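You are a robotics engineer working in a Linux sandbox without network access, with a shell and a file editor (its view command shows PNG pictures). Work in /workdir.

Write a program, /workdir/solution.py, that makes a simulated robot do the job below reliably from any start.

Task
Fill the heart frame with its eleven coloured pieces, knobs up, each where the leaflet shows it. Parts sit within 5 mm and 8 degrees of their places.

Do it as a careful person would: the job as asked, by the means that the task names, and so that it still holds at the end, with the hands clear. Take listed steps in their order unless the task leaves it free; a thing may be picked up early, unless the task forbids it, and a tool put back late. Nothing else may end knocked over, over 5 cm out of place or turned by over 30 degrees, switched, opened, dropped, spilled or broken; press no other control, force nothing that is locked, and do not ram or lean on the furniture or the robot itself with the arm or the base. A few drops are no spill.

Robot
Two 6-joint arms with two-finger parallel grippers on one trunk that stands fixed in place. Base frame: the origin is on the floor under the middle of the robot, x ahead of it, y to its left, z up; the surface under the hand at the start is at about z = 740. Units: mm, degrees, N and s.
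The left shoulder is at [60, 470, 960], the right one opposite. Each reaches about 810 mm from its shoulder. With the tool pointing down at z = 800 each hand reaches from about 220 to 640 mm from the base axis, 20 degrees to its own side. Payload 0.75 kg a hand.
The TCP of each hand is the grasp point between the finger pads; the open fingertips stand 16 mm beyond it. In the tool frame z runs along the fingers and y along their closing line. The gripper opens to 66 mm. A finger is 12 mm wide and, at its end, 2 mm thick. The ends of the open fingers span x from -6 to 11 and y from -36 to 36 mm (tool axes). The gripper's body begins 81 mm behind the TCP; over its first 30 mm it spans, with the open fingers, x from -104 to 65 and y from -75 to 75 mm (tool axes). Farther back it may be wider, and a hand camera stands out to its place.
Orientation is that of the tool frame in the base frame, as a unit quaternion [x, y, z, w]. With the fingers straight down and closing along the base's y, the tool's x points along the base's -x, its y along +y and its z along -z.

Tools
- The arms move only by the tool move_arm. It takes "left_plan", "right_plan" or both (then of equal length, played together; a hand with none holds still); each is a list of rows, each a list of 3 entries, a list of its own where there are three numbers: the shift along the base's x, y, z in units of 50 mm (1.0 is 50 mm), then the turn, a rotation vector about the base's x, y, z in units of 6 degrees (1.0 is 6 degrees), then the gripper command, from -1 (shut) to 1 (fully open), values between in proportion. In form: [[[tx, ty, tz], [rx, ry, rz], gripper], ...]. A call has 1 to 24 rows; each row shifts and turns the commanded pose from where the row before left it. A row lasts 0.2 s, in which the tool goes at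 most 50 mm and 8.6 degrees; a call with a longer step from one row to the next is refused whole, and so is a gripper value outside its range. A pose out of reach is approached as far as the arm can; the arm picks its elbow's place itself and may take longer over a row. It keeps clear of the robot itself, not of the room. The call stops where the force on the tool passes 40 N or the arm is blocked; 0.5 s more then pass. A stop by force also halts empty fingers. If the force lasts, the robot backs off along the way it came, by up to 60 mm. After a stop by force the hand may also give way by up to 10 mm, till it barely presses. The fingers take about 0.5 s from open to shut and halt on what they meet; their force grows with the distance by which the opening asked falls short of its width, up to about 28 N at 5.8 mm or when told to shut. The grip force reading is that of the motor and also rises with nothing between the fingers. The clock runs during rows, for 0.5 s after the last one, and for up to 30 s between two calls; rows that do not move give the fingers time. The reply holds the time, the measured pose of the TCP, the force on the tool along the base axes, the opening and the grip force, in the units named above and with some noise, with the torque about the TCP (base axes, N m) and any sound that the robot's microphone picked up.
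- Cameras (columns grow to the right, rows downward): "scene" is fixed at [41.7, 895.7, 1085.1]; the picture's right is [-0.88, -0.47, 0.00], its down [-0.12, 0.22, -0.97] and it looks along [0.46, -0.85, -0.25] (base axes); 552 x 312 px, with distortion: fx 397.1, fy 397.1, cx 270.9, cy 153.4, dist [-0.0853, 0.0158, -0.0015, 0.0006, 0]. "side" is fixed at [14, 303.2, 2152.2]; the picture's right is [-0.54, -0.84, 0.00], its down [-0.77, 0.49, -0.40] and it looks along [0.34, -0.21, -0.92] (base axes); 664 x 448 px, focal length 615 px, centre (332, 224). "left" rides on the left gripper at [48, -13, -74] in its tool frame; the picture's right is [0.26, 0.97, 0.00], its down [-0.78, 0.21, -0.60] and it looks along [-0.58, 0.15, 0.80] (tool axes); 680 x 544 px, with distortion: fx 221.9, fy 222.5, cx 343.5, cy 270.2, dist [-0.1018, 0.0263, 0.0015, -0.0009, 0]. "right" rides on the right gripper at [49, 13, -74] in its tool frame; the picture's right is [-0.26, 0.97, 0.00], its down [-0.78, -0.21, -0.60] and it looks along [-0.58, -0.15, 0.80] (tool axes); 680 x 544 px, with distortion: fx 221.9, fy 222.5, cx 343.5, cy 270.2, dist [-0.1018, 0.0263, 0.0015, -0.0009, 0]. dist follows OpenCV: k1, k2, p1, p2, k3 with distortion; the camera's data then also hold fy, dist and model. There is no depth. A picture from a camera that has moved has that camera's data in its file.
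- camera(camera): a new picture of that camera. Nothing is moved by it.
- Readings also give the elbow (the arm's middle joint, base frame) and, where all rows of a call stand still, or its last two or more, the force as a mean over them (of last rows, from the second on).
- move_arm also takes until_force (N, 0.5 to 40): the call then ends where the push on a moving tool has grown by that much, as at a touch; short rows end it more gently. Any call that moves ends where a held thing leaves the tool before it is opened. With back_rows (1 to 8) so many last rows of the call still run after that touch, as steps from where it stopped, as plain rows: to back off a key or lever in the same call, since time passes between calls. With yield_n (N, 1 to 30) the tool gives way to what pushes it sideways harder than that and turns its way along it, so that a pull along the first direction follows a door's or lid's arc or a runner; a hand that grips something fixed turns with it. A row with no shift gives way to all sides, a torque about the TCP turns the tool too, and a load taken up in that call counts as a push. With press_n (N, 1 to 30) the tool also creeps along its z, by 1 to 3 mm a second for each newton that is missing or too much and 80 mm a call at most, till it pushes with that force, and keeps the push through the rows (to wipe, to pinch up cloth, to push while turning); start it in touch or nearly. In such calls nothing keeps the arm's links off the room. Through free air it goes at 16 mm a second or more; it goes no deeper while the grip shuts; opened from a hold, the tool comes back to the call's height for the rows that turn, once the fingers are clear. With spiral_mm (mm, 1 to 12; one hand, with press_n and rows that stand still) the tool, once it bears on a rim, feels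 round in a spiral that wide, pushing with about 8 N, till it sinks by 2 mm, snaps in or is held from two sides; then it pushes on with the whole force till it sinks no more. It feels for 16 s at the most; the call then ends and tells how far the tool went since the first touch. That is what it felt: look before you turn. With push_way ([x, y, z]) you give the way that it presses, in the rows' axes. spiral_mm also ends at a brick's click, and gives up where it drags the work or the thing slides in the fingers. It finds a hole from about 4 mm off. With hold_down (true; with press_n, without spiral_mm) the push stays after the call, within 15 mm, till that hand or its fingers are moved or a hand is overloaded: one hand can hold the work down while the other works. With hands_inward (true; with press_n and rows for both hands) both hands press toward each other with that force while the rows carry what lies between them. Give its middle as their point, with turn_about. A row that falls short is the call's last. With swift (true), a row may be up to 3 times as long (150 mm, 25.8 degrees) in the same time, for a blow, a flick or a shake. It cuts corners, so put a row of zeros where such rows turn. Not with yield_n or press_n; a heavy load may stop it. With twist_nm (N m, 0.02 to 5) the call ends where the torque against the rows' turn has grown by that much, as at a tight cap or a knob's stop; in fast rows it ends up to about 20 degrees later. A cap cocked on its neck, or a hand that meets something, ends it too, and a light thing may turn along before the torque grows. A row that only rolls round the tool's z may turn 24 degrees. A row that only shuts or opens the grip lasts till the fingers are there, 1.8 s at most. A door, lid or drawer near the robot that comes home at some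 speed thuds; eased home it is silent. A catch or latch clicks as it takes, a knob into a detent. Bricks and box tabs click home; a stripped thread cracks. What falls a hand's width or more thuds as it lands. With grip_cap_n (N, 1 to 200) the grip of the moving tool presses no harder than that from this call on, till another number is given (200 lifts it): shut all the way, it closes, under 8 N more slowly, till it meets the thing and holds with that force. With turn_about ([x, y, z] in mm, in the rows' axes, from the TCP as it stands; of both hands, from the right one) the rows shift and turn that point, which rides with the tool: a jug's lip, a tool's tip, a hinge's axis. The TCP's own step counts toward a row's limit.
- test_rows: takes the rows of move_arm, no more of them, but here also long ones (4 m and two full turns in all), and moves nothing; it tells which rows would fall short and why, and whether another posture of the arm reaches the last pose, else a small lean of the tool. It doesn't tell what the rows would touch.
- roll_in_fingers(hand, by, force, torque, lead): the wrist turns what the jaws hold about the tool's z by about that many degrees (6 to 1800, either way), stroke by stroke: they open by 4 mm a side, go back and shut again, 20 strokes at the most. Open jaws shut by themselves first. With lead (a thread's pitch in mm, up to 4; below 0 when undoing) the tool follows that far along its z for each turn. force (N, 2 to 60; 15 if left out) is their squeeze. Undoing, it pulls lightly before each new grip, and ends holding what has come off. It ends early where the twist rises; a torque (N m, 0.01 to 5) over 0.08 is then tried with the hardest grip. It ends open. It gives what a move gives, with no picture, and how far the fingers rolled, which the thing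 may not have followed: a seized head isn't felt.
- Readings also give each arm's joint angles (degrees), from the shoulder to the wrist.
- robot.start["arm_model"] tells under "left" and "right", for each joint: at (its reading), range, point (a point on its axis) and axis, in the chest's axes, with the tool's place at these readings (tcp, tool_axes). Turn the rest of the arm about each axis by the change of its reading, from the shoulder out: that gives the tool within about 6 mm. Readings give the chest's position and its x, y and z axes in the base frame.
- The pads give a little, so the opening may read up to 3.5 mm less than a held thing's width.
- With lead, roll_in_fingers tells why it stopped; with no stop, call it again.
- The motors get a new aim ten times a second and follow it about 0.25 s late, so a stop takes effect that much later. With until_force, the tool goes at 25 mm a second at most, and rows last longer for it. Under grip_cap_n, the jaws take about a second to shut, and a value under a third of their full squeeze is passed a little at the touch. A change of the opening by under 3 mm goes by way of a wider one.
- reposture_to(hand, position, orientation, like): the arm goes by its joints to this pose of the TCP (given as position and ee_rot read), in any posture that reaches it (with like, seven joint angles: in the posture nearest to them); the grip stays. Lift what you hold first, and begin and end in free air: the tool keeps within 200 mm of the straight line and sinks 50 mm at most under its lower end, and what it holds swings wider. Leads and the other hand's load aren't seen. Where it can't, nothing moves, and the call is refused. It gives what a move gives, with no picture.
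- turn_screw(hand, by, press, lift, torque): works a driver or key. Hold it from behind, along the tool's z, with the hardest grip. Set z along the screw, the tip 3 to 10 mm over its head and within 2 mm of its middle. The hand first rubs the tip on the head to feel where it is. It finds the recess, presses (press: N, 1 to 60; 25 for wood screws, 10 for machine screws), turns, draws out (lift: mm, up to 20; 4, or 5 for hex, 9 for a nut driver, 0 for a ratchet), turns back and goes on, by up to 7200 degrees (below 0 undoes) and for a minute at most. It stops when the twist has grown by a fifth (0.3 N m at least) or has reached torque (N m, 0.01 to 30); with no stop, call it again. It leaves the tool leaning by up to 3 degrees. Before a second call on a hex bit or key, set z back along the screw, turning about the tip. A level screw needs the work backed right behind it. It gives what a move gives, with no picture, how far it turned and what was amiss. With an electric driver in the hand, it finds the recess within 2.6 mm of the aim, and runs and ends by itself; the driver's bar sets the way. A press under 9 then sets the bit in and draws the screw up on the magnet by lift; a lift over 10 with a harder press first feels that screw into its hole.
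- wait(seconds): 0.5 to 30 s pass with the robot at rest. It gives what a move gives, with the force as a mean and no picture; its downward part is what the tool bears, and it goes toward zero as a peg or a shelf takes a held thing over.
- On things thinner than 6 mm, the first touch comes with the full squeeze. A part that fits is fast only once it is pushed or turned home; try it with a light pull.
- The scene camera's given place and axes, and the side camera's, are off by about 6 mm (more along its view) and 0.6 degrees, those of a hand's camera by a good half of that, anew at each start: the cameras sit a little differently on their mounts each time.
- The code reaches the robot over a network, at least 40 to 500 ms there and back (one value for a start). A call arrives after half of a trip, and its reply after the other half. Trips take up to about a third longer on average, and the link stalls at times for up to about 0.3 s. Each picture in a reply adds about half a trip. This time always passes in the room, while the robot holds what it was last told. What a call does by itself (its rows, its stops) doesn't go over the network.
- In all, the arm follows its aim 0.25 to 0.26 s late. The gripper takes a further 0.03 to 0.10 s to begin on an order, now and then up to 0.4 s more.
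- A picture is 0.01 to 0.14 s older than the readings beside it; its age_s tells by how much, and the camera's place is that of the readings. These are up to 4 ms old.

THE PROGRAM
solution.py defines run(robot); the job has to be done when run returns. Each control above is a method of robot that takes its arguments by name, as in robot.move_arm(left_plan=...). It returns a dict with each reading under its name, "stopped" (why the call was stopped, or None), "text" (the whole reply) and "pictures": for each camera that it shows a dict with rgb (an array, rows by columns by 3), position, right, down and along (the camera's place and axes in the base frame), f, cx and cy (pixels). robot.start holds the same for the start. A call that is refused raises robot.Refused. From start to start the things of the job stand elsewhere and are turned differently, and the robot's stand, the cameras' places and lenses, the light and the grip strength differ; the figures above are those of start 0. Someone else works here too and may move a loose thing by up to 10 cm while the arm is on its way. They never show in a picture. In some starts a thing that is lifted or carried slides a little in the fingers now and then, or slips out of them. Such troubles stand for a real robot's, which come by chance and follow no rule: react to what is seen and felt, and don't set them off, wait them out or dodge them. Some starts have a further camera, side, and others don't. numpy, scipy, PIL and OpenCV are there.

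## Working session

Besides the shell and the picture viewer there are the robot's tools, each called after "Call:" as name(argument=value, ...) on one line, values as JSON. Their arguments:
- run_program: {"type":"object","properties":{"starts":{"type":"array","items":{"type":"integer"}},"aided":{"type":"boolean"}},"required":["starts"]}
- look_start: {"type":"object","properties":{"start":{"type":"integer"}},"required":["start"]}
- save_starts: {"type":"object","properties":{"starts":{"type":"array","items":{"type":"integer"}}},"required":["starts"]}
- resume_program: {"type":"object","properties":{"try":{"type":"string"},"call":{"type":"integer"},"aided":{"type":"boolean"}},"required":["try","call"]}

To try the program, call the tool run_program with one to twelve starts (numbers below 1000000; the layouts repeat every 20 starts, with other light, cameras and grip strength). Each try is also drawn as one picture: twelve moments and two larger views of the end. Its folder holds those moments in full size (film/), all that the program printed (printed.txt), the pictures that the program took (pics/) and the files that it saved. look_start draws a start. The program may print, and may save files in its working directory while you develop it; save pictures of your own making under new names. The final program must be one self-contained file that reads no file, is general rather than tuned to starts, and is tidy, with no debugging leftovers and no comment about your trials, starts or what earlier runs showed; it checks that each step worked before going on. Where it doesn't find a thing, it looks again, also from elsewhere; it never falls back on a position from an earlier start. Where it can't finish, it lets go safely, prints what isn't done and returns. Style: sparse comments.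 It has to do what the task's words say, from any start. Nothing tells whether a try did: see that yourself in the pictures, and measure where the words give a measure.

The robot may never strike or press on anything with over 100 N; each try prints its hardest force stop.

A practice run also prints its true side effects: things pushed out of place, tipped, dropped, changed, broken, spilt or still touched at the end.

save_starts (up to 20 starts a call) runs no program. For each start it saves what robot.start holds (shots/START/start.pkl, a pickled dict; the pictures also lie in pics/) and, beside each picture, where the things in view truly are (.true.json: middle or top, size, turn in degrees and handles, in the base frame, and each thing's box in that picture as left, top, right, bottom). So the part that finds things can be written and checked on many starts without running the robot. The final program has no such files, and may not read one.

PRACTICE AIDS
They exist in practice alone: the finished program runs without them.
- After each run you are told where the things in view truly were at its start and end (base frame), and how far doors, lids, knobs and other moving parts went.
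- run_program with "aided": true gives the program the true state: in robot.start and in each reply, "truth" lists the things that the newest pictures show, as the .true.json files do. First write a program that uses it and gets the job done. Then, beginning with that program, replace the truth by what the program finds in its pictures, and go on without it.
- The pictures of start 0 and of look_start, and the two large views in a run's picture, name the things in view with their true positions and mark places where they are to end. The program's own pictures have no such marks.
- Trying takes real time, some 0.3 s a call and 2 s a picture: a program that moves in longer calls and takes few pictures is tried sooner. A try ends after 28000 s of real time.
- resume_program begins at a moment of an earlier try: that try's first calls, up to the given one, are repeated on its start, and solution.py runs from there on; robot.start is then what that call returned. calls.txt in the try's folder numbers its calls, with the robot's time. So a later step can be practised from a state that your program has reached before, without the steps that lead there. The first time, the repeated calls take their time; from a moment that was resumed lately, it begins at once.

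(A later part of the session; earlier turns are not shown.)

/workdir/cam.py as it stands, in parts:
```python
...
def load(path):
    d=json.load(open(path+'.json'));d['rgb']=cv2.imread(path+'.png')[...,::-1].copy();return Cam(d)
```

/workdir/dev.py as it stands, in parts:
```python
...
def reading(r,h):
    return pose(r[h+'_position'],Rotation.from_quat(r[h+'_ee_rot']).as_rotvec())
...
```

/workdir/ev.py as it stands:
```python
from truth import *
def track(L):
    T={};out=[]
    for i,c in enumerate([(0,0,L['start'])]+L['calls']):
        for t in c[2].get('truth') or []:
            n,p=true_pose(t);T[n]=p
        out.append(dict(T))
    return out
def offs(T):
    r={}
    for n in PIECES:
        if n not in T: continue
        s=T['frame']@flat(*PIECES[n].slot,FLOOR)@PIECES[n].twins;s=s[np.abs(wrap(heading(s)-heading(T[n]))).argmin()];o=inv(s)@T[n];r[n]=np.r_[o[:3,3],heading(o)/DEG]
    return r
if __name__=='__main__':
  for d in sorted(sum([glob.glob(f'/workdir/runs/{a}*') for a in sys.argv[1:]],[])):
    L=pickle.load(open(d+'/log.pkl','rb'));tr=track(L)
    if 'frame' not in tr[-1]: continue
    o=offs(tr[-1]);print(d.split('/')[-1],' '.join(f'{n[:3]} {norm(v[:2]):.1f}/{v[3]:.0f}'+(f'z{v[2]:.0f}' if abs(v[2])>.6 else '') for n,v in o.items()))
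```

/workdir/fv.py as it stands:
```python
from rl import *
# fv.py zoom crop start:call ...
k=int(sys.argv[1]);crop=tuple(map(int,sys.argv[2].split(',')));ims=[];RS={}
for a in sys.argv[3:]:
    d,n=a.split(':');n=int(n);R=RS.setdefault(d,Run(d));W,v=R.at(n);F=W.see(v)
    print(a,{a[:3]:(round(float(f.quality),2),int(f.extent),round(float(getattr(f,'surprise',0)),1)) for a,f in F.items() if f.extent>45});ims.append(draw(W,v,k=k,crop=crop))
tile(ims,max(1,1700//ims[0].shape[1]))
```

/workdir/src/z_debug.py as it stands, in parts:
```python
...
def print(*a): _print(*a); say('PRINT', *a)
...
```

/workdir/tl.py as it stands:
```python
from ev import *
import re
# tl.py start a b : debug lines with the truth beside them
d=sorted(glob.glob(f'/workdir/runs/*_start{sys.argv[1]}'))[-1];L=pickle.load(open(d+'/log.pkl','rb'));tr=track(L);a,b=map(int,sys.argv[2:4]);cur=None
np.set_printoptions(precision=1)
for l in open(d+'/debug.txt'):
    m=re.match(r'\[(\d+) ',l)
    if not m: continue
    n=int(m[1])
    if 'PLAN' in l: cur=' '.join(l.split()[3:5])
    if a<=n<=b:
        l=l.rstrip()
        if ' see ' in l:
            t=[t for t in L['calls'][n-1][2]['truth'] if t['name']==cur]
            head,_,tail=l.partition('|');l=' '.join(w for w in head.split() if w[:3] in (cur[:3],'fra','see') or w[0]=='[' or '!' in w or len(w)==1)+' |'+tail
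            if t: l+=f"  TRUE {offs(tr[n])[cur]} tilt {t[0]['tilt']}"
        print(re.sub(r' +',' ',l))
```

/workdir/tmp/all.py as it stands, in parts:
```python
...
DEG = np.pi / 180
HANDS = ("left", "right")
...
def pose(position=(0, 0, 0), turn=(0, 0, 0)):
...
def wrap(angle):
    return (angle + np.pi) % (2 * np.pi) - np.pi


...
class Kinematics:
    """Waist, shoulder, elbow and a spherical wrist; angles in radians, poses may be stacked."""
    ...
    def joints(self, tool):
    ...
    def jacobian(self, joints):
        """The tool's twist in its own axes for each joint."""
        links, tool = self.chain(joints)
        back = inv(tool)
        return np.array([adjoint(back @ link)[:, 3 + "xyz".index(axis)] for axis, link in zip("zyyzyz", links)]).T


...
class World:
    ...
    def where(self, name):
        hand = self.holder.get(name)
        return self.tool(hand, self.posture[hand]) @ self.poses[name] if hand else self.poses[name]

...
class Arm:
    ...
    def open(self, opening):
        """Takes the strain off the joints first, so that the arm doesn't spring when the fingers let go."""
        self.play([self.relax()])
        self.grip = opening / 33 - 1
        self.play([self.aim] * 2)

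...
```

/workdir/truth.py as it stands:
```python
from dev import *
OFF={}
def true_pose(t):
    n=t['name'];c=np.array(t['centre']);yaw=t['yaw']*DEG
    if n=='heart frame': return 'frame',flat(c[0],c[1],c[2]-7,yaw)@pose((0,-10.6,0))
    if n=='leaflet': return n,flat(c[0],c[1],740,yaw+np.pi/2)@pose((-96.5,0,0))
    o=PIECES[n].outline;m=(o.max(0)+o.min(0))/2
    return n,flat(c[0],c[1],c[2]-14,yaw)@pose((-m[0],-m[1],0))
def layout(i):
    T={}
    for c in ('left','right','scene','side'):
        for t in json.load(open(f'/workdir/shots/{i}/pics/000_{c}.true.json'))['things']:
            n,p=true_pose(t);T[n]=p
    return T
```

View /workdir/tmp/a.png

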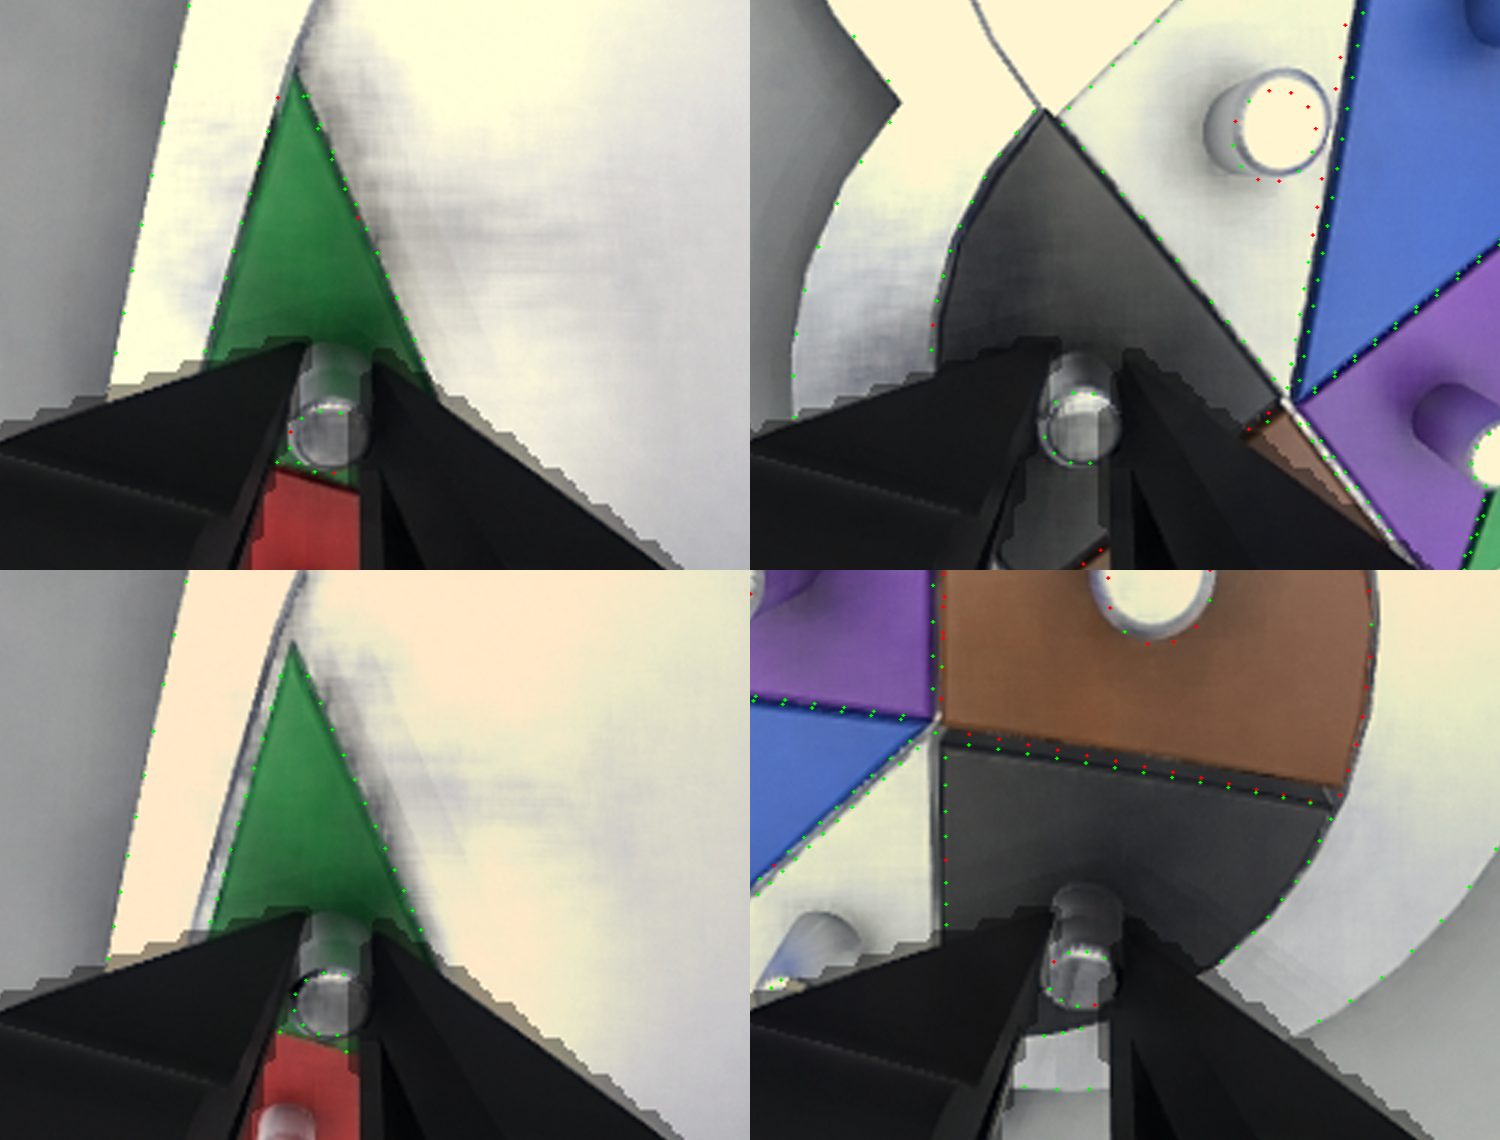

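```bash
cd /workdir && cat > mo3.py <<'EOF'
from ev import *
rows=[]
for d in sorted(glob.glob('/workdir/runs/00[89]_*')):
    L=pickle.load(open(d+'/log.pkl','rb'))
    K={h:Kinematics(L['start'],h) for h in HANDS};aim={h:reading(L['start'],h) for h in HANDS};prev={h:np.delete(L['start'][h+'_joint angles'],2) for h in HANDS};pF={h:0 for h in HANDS}
    for i,(k,kw,r) in enumerate(L['calls'],1):
        if k!='move_arm': continue
        h=list(kw)[0][:-5];a0=aim[h]
        for s,t,g in kw[h+'_plan']:
            A=aim[h].copy();A[:3,3]+=50*np.array(s);A[:3,:3]=pose(turn=np.array(t)*6*DEG)[:3,:3]@A[:3,:3];aim[h]=A
        R=reading(r,h)
        if r['stopped']: aim[h]=R
        q=K[h].joints(R)/DEG
        rows.append(np.r_[int(d.split('start')[1]),i,h=='left',len(kw[h+'_plan']),R[2,3],q,q-prev[h],K[h].joints(aim[h])/DEG-q,(K[h].joints(aim[h])-K[h].joints(a0))/DEG,r[h+'_contact_force'],r['t']])
        prev[h]=q
X=np.array(rows);np.save('tmp/mo3.npy',X)
q,dq,e,dc=X[:,5:11],X[:,11:17],X[:,17:23],X[:,23:29]
for lo,hi in ((20,35),(35,45),(45,55),(55,70),(70,90),(90,140)):
    m=(q[:,2]>lo)&(q[:,2]<hi)&(np.abs(dq).max(1)<6)&(X[:,4]>790)
    if m.sum()<10: continue
    de=dc-dq
    print(lo,hi,m.sum(),'std',de[m].std(0),'slope of other joints err on shoulder err',[round(np.polyfit(de[m,1],de[m,j],1)[0],2) for j in range(6)])
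EOF
python3 mo3.py; python3 - <<'EOF'
import pickle,numpy as np
np.set_printoptions(precision=1,suppress=True,linewidth=200)
L=pickle.load(open('/workdir/runs/009_start31/log.pkl','rb'))
for i in range(87,96):
    k,kw,r=L['calls'][i-1]
    print(i,r['t'],r['left_joint angles'],[np.r_[np.array(a)*50,np.array(b)*6] for a,b,g in kw['left_plan']][:3] if k=='move_arm' else '')
print(L['start']['arm_model']['left']['range'])
EOF
```

```text
20 35 81 std [0.13 0.79 0.68 0.21 0.54 0.25] slope of other joints err on shoulder err [np.float64(-0.01), np.float64(1.0), np.float64(-0.42), np.float64(-0.01), np.float64(0.23), np.float64(0.0)]
35 45 423 std [0.13 0.79 0.54 0.26 0.46 0.31] slope of other joints err on shoulder err [np.float64(0.01), np.float64(1.0), np.float64(-0.25), np.float64(-0.01), np.float64(0.17), np.float64(0.0)]
45 55 227 std [0.12 0.81 0.49 0.22 0.41 0.28] slope of other joints err on shoulder err [np.float64(0.01), np.float64(1.0), np.float64(-0.17), np.float64(-0.01), np.float64(0.11), np.float64(-0.02)]
55 70 101 std [0.12 0.72 0.48 0.21 0.42 0.29] slope of other joints err on shoulder err [np.float64(0.0), np.float64(1.0), np.float64(-0.08), np.float64(-0.02), np.float64(-0.02), np.float64(0.02)]
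70 90 82 std [0.15 0.58 0.5  0.33 0.34 0.4 ] slope of other joints err on shoulder err [np.float64(0.05), np.float64(1.0), np.float64(-0.11), np.float64(-0.02), np.float64(0.01), np.float64(-0.01)]
90 140 66 std [0.17 0.69 0.49 0.36 0.28 0.45] slope of other joints err on shoulder err [np.float64(-0.0), np.float64(1.0), np.float64(-0.13), np.float64(-0.01), np.float64(0.09), np.float64(0.04)]
87 155.6 [58.8, 65.4, 0.0, 36.5, 3.2, 45.9, -4.3] [array([ 1.5, -1.2, -0.1,  0.1,  0. ,  0. ]), array([ 1.6,  1.6, -8.4,  0.1, -0. , -0.1]), array([ 1.6,  1. , -5.8, -0. , -0.2, -0.1])]Traceback (most recent call last):
  File "<stdin>", line 6, in <module>
KeyError: 't'
```

```bash
cd /workdir && python3 - <<'EOF'
import pickle,numpy as np
np.set_printoptions(precision=1,suppress=True,linewidth=200)
L=pickle.load(open('/workdir/runs/009_start31/log.pkl','rb'))
for i in range(87,96):
    k,kw,r=L['calls'][i-1]
    if k=='move_arm': print(i,r['t'],r['left_joint angles'],[np.r_[np.array(a)*50,np.array(b)*6] for a,b,g in kw['left_plan']][:3])
print(L['start']['arm_model']['left']['range'])
X=np.load('tmp/mo3.npy');q,dq,e,dc=X[:,5:11],X[:,11:17],X[:,17:23],X[:,23:29]
import cv2
im=np.full((800,1500,3),255,np.uint8)
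m=(np.abs(dq).max(1)<6)
de=dc-dq
def pl(x,y,k,c):
    ox,oy=250+500*(k%3),200+400*(k//3);cv2.line(im,(ox-240,oy),(ox+240,oy),(0,0,0));cv2.line(im,(ox,oy-190),(ox,oy+190),(0,0,0))
    for g in range(-3,4): cv2.line(im,(ox+70*g,oy-4),(ox+70*g,oy+4),(0,0,0));cv2.line(im,(ox-4,oy+60*g),(ox+4,oy+60*g),(0,0,0))
    for a,b in zip(x,y): cv2.circle(im,(int(ox+70*a),int(oy-60*b)),2,c,-1)
for k,(lo,hi) in enumerate(((20,42),(42,60),(60,140))):
    s=m&(q[:,2]>lo)&(q[:,2]<hi)
    pl(de[s,1],de[s,2],k,(200,0,0)); pl(dc[s,2],dq[s,2],k+3,(0,0,200))
cv2.imwrite('tmp/a.png',im)
EOF
```

```text
87 155.6 [58.8, 65.4, 0.0, 36.5, 3.2, 45.9, -4.3] [array([ 1.5, -1.2, -0.1,  0.1,  0. ,  0. ]), array([ 1.6,  1.6, -8.4,  0.1, -0. , -0.1]), array([ 1.6,  1. , -5.8, -0. , -0.2, -0.1])]
89 157.2 [58.9, 65.4, 0.0, 34.1, 2.6, 47.8, -4.4] [array([ 0.1, -5.8, 13.1, -0.7, -0.6, -0.2]), array([-1. ,  0.1,  1.3,  0.4, -0.2, -0.5])]
90 158.5 [59.1, 66.3, 0.0, 34.1, 3.0, 47.4, -4.5] [array([ 0.9,  1. ,  0.8, -0.2,  0.1,  0.2]), array([-2. ,  0.7, -8.6,  0.4,  0.4, -0.1]), array([-1.4,  0.4, -6. ,  0.3,  0.3, -0.1])]
91 159.6 [58.8, 66.5, 0.0, 34.3, 3.5, 47.8, -5.1] [array([ 2.5,  1.1,  3.3, -0. , -0. ,  0.3]), array([-0.1,  2.3, -5. ,  0.5,  0.3, -0. ])]
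92 160.8 [58.9, 66.4, 0.0, 32.6, 2.8, 48.4, -4.6] [array([ 1. , -5.4, 20.2, -1.6, -0.8, -0.1]), array([-0.2, -1.7,  4.5, -0.5, -0.6,  0.1])]
93 163.0 [59.0, 66.9, 0.0, 36.0, 3.1, 45.2, -4.9] [array([  0.9,   2.1, -12. ,   1.1,   0.6,  -0. ]), array([-0.8,  0.9, -6. ,  0.2,  0.2, -0. ]), array([-1.8, -0.4, -3.3,  0.1,  0.1, -0.1])]
94 164.7 [59.1, 68.6, 0.0, 31.2, 2.6, 48.5, -4.4] [array([ 0.9, -0.3,  2.1, -0.3, -0.3,  0.1]), array([-0.3, -1.2, -0.9,  0.1,  0.1,  0. ]), array([ 0.2, -1.4,  0.9, -0. ,  0. ,  0. ])]
95 166.0 [59.4, 68.7, 0.0, 30.0, 2.9, 47.8, -4.4] [array([ 1.4,  1.1,  4.9, -0.1, -0.2, -0. ]), array([-0.7, -1.3, -4.7, -0.2,  0.1,  0. ]), array([-0.4, -1.2, -3. , -0.2,  0. ,  0. ])]
[[-175.0, 175.0], [-104.0, 70.0], [0.0, 0.0], [2.0, 178.0], [-175.0, 175.0], [-105.0, 126.0], [-175.0, 175.0]]
```

View /workdir/tmp/a.png

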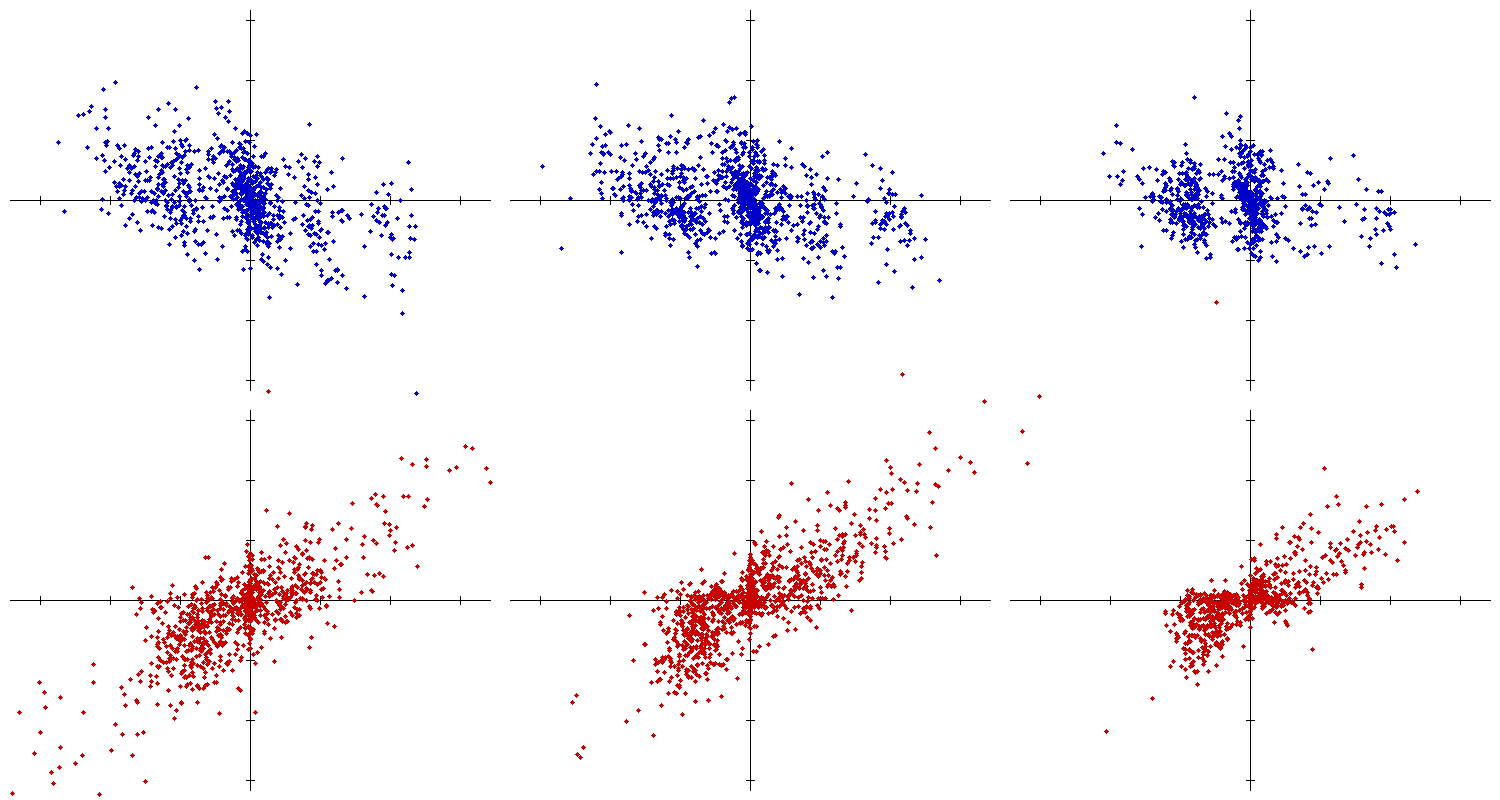

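```bash
cd /workdir && cat > mo4.py <<'EOF'
from ev import *
import types
out=[]
for d in sorted(glob.glob('/workdir/runs/00[89]_*')):
  L=pickle.load(open(d+'/log.pkl','rb'))
  for hand in HANDS:
    K=Kinematics(L['start'],hand);aim=reading(L['start'],hand);prev=K.joints(aim);A=[];Y=[];S=[];I=[]
    for i,(k,kw,r) in enumerate(L['calls'],1):
        if k!='move_arm' or list(kw)[0][:-5]!=hand: continue
        if r['stopped']: break
        qs=[K.joints(aim)]
        for s,t,g in kw[hand+'_plan']:
            B=aim.copy();B[:3,3]+=50*np.array(s);B[:3,:3]=pose(turn=np.array(t)*6*DEG)[:3,:3]@B[:3,:3];aim=B;qs.append(K.joints(aim))
        R=reading(r,hand);q=K.joints(R);dq=q-prev;prev=q
        last=np.sign(qs[-1]-qs[-2]);mono=(np.sign(np.diff(qs,axis=0))[-3:]==last).all(0)
        ok=mono&(dq*last>0.4*DEG)&(abs(r[hand+'_contact_force'][2])<5)
        off=block_diag(R[:3,:3].T,np.eye(3));A.append(np.c_[np.linalg.solve(K.jacobian(q),off),np.eye(6),np.diag(last)]);Y.append(wrap(qs[-1]-q));S.append(ok);I.append(np.r_[int(d.split('start')[1]),i,q/DEG,np.delete(r[hand+'_joint angles'],2),last,(qs[-1]-qs[-2])/DEG])
    if len(A)<50: continue
    A,Y,S,I=map(np.array,(A,Y,S,I));w=S*(I[:,4:5]>42)
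    reg=np.diag(1/np.r_[10,10,10,.02,.02,.02,[.004]*6,[.02]*6]**2)*.003**2
    x=np.linalg.solve(np.einsum('nj,nja,njb->ab',w,A,A)+reg,np.einsum('nj,nja,nj->a',w,A,Y))
    print(d[-2:],hand[0],x[:3].round(1),(x[3:6]/DEG).round(1),(x[6:12]/DEG).round(1),(x[12:]/DEG).round(2))
    out.append(np.c_[I,np.where(S,(Y-A@x)/DEG,np.nan)])
X=np.vstack(out);np.save('tmp/mo4.npy',X);print(np.median(X[:,2:8]-X[:,8:14],0))
r=X[:,-6:]
for lab,c,edges in (('shoulder rep',X[:,9],(0,30,45,55,60,62,64,66,68,71)),('elbow',X[:,4],(20,30,35,40,45,55,70,90,150))):
    for lo,hi in zip(edges,edges[1:]):
        m=(c>lo)&(c<=hi)
        if m.sum()>5: print(lab,lo,hi,m.sum(),np.nanmean(r[m],0),np.nanstd(r[m],0))
EOF
python3 mo4.py 2>&1 | tail -32
```

```text
26 l [ -0.2   2.1 -10.5] [-1.2  0.8 -0.2] [-0.2 -1.1 -0.5  0.   0.2 -0. ] [0.07 0.79 0.38 0.18 0.15 0.17]
26 r [-1.2 -0.5 -7.8] [0.5 1.  0. ] [ 0.1 -1.2 -0.4  0.1  0.1  0. ] [0.09 0.79 0.41 0.12 0.21 0.06]
27 l [ 0.2  2.5 -8.1] [-0.8  0.6 -0. ] [-0.1 -1.2 -0.5  0.   0.  -0. ] [0.03 0.89 0.36 0.08 0.13 0.09]
27 r [ 0.3 -1.9 -6.6] [0.9 0.7 0.3] [ 0.3 -1.  -0.3 -0.1 -0.2  0. ] [0.13 0.74 0.31 0.21 0.29 0.16]
28 l [ 0.5 -0.1 -7.5] [-1.   0.7 -0.1] [-0.1 -1.  -0.4  0.1 -0.  -0. ] [0.1  0.72 0.5  0.07 0.14 0.12]
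28 r [-0.5 -0.2 -6.8] [ 0.9  0.7 -0. ] [-0.1 -0.9 -0.4  0.  -0.1 -0. ] [0.2  0.69 0.49 0.15 0.22 0.15]
29 l [ -2.2   2.9 -12.4] [-1.2  0.5  0.4] [ 0.1 -0.9 -0.8 -0.5  0.3  0. ] [0.21 0.76 0.4  0.12 0.07 0.07]
29 r [ 0.5  0.  -5.9] [0.7 0.9 0.1] [ 0.1 -1.1 -0.4 -0.1 -0.   0. ] [0.13 0.68 0.37 0.24 0.17 0.24]
30 l [ 0.3  0.8 -8.4] [-1.   0.5  0.1] [-0.  -1.  -0.7  0.   0.1  0. ] [0.1  0.87 0.35 0.19 0.2  0.2 ]
30 r [-2.  -0.9 -5.7] [0.5 1.  0. ] [-0.  -1.1 -0.4  0.  -0.1  0. ] [0.08 0.82 0.39 0.13 0.26 0.2 ]
31 l [-0.2  0.8 -9.2] [-1.2  0.6  0.2] [-0.1 -1.1 -0.2 -0.2 -0.1  0. ] [0.19 0.79 0.32 0.1  0.08 0.15]
31 r [-0.  -1.9 -6.8] [0.5 1.  0.1] [ 0.1 -1.1 -0.4  0.   0.1  0. ] [0.1  0.76 0.4  0.16 0.21 0.16]
44 l [ 0.3  1.1 -8. ] [-1.   0.7 -0.1] [-0.1 -1.1 -0.3  0.   0.1 -0. ] [0.12 0.78 0.39 0.16 0.17 0.14]
44 r [ 0.6 -1.3 -9.9] [1.  0.7 0. ] [ 0.1 -1.1 -0.6 -0.1  0.2  0. ] [0.08 0.78 0.32 0.18 0.21 0.18]
[ -1.26  11.23 -11.23   0.01  -0.01   0.05]
shoulder rep 0 30 390 [-0.01  0.12  0.08 -0.03  0.01  0.04] [0.13 0.24 0.29 0.35 0.26 0.42]
shoulder rep 30 45 616 [ 0.03 -0.13 -0.02 -0.01  0.01  0.  ] [0.11 0.24 0.37 0.3  0.29 0.3 ]
shoulder rep 45 55 1151 [ 0.01 -0.22 -0.08  0.04  0.01 -0.01] [0.14 0.32 0.46 0.26 0.34 0.27]
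shoulder rep 55 60 939 [ 0.02 -0.27 -0.12 -0.05 -0.04  0.02] [0.14 0.34 0.56 0.27 0.41 0.29]
shoulder rep 60 62 199 [ 0.1  -0.31 -0.05  0.02 -0.09  0.02] [0.19 0.37 0.58 0.34 0.37 0.35]
shoulder rep 62 64 45 [ 0.14 -0.53  0.02 -0.05 -0.22  0.  ] [0.13 0.55 0.6  0.13 0.36 0.26]
shoulder rep 64 66 9 [-0.05 -0.25 -0.58  0.2   0.07 -0.12] [0.   0.44 1.02 0.15 0.46 0.16]
shoulder rep 66 68 8 [  nan -0.18 -0.94  0.01  0.29 -0.18] [ nan 0.19 0.54 0.   0.27 0.  ]
shoulder rep 68 71 6 [  nan  0.47 -1.74 -0.02  0.07   nan] [ nan 0.   0.53 0.   0.19  nan]
elbow 20 30 47 [ 0.16 -0.35 -0.22  0.03 -0.08  0.02] [0.15 0.51 0.88 0.19 0.46 0.22]
elbow 30 35 135 [-0.   -0.32  0.    0.04 -0.09 -0.06] [0.1  0.4  0.58 0.26 0.36 0.24]
elbow 35 40 568 [ 0.02 -0.27 -0.13 -0.04 -0.03  0.04] [0.15 0.38 0.61 0.29 0.43 0.31]
elbow 40 45 645 [ 0.01 -0.25 -0.18  0.    0.01  0.02] [0.13 0.35 0.48 0.25 0.37 0.28]
elbow 45 55 778 [ 0.02 -0.23 -0.05  0.04  0.01 -0.05] [0.14 0.3  0.43 0.28 0.33 0.26]
elbow 55 70 456 [ 0.03 -0.16 -0.01 -0.   -0.01  0.01] [0.12 0.26 0.38 0.22 0.33 0.24]
elbow 70 90 326 [ 0.   -0.09  0.01 -0.03  0.01  0.01] [0.1  0.22 0.3  0.3  0.27 0.31]
elbow 90 150 581 [-0.02  0.37  0.13 -0.02 -0.03  0.01] [0.2  0.38 0.25 0.35 0.26 0.42]
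```

```bash
cd /workdir && python3 tl.py 31 243 255; python3 tl.py 27 446 450;  python3 tl.py 31 340 360; python3 fv.py 3 200,100,480,330 31:252 27:450 25:335 25:344
```

```text
[243 380s] lower 1 OK [-0.4 -0.2 1. 0.1 0.2] [-4.0, 5.4, 1.0]
[247 386s] lower 3 OK [-2.7 -1.7 1.1 -0.2 0.4] [-9.2, 14.6, 7.2]
[248 see l fra!56 blu72 | blu off [-2.3 2.9 1.9 -0.1 1.2] held [15.9 0.2 27.8] TRUE [-0.7 1.4 3. 1. ] tilt 3
[252 see l fra69 blu!20 | TRUE [-2.2 -2.4 0. 4. ] tilt 0
[252 390s] PRINT blue rhomboid: it isn't where it was
[255 see r fra92 | TRUE [-2.2 -2.4 0. 4. ] tilt 0
[255 401s] find blue rhomboid 255 [ 470.1 -74.8 745.1 -168.4 0.8]
[255 401s] DONE blue rhomboid [-2.9 -1.7 -0.8 3.9 0.8]
[255 401s] PLAN white triangle right lean -5 final from [ 316.2 -452.1 740. 99.5 0. ]
[446 see l fra89 pin80 | TRUE [1.2 1.2 0. 1. ] tilt 0
[446 739s] DONE pink wedge [1.3 0.2 0.3 0.6 0.1]
[448 see l fra92 pin86 | TRUE [1.2 1.2 0. 1. ] tilt 0
[450 748s] LOOSENED white triangle
[450 see l fra91 pin87 | TRUE [1.2 1.2 0. 1. ] tilt 0
[450 748s] INSPECT red 1.5 gre 1.3 yel 1.0 pur 0.8 blu 2.0 whi! 9.3 bro 1.1 ora 0.8 bla 1.4 tea 1.4 pin 1.3
[450 748s] PLAN white triangle left lean -15 final from [486.1 44.1 754.9 -92.2 4.1]
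[341 534s] align 1 [-1.4 -0.5 -0.7 -0.2 0.4 0.3] -> [ 0.4 -0.5 -0.6 -0.1 0.1 0.2]
[346 see r fra76 ora87 gre!57 | ora off [-182.2 122.8 37.3 112.2 0.6] held [-6.9 -0.2 30.1] TRUE [-183.7 122.7 38. 113. ] tilt 0
[347 544s] PRINT !! 347 stopped in row 15 (right hand): the held thing left the tool; the commanded pose is now the measured one
[347 544s] PRINT orange quadrant: the right arm was stopped: stopped in row 15 (right hand): the held thing left the tool; the commanded pose is now the measured one
[352 see r fra90 | TRUE [-207.3 75.5 -6. 162. ] tilt 0
[352 549s] find orange quadrant 352 [305.2 -1. 735. 169.1 0.5]
[352 549s] PLAN orange quadrant right lean -20 final from [305.2 -1. 735. 169.1 0.5]
[354 see r fra74 ora83 | TRUE [-207.3 75.5 -6. 162. ] tilt 0
[356 see r fra72 ora76 | TRUE [-207.3 75.5 -6. 162. ] tilt 0
[356 554s] align 0 [-1.1 -0.7 -1.6 0.1 -0.2 -0.2] -> [-1.1 -0.7 -1.6 0.1 -0.2 -0.2]
[357 556s] align 0 [ 0.2 -0.9 -0.7 0.1 0. 0.2] -> [ 0.2 -0.9 -0.7 0.1 0. 0.2]
31:252 {'fra': (0.69, 718, 1.5), 'pur': (0.86, 418, 3.2), 'blu': (0.2, 488, 1.5), 'gre': (0.8, 433, 2.3), 'red': (0.8, 244, 1.6), 'lea': (0.91, 527, 1.4), 'bro': (0.83, 47, 1.9), 'whi': (0.66, 105, 1.2)}
27:450 {'fra': (0.91, 643, 0.4), 'whi': (0.91, 260, 2.4), 'pur': (0.79, 210, 1.8), 'bla': (0.66, 223, 1.7), 'bro': (0.84, 212, 0.7), 'blu': (0.76, 212, 1.0), 'gre': (0.76, 126, 1.3), 'pin': (0.87, 210, 1.3), 'red': (0.9, 288, 1.5), 'yel': (0.89, 156, 2.1), 'tea': (0.89, 241, 2.2), 'ora': (0.8, 145, 0.6), 'lea': (0.94, 263, 0.9)}
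25:335 {'fra': (0.76, 452, 1.0), 'bro': (0.41, 459, 1.8), 'pur': (0.68, 424, 1.1), 'gre': (0.9, 276, 1.1), 'bla': (0.87, 211, 1.5), 'whi': (0.71, 63, 1.8), 'blu': (0.89, 401, 1.1), 'red': (0.84, 272, 0.9), 'yel': (0.89, 331, 2.3), 'ora': (0.9, 91, 0.1), 'lea': (0.81, 285, 0.8)}
25:344 {'tea': (0.8, 242, 0.4), 'fra': (0.86, 99, 0.6), 'bro': (0.86, 85, 1.2), 'bla': (0.81, 58, 0.8), 'whi': (0.76, 51, 2.2), 'blu': (0.14, 68, 0.1)}
```

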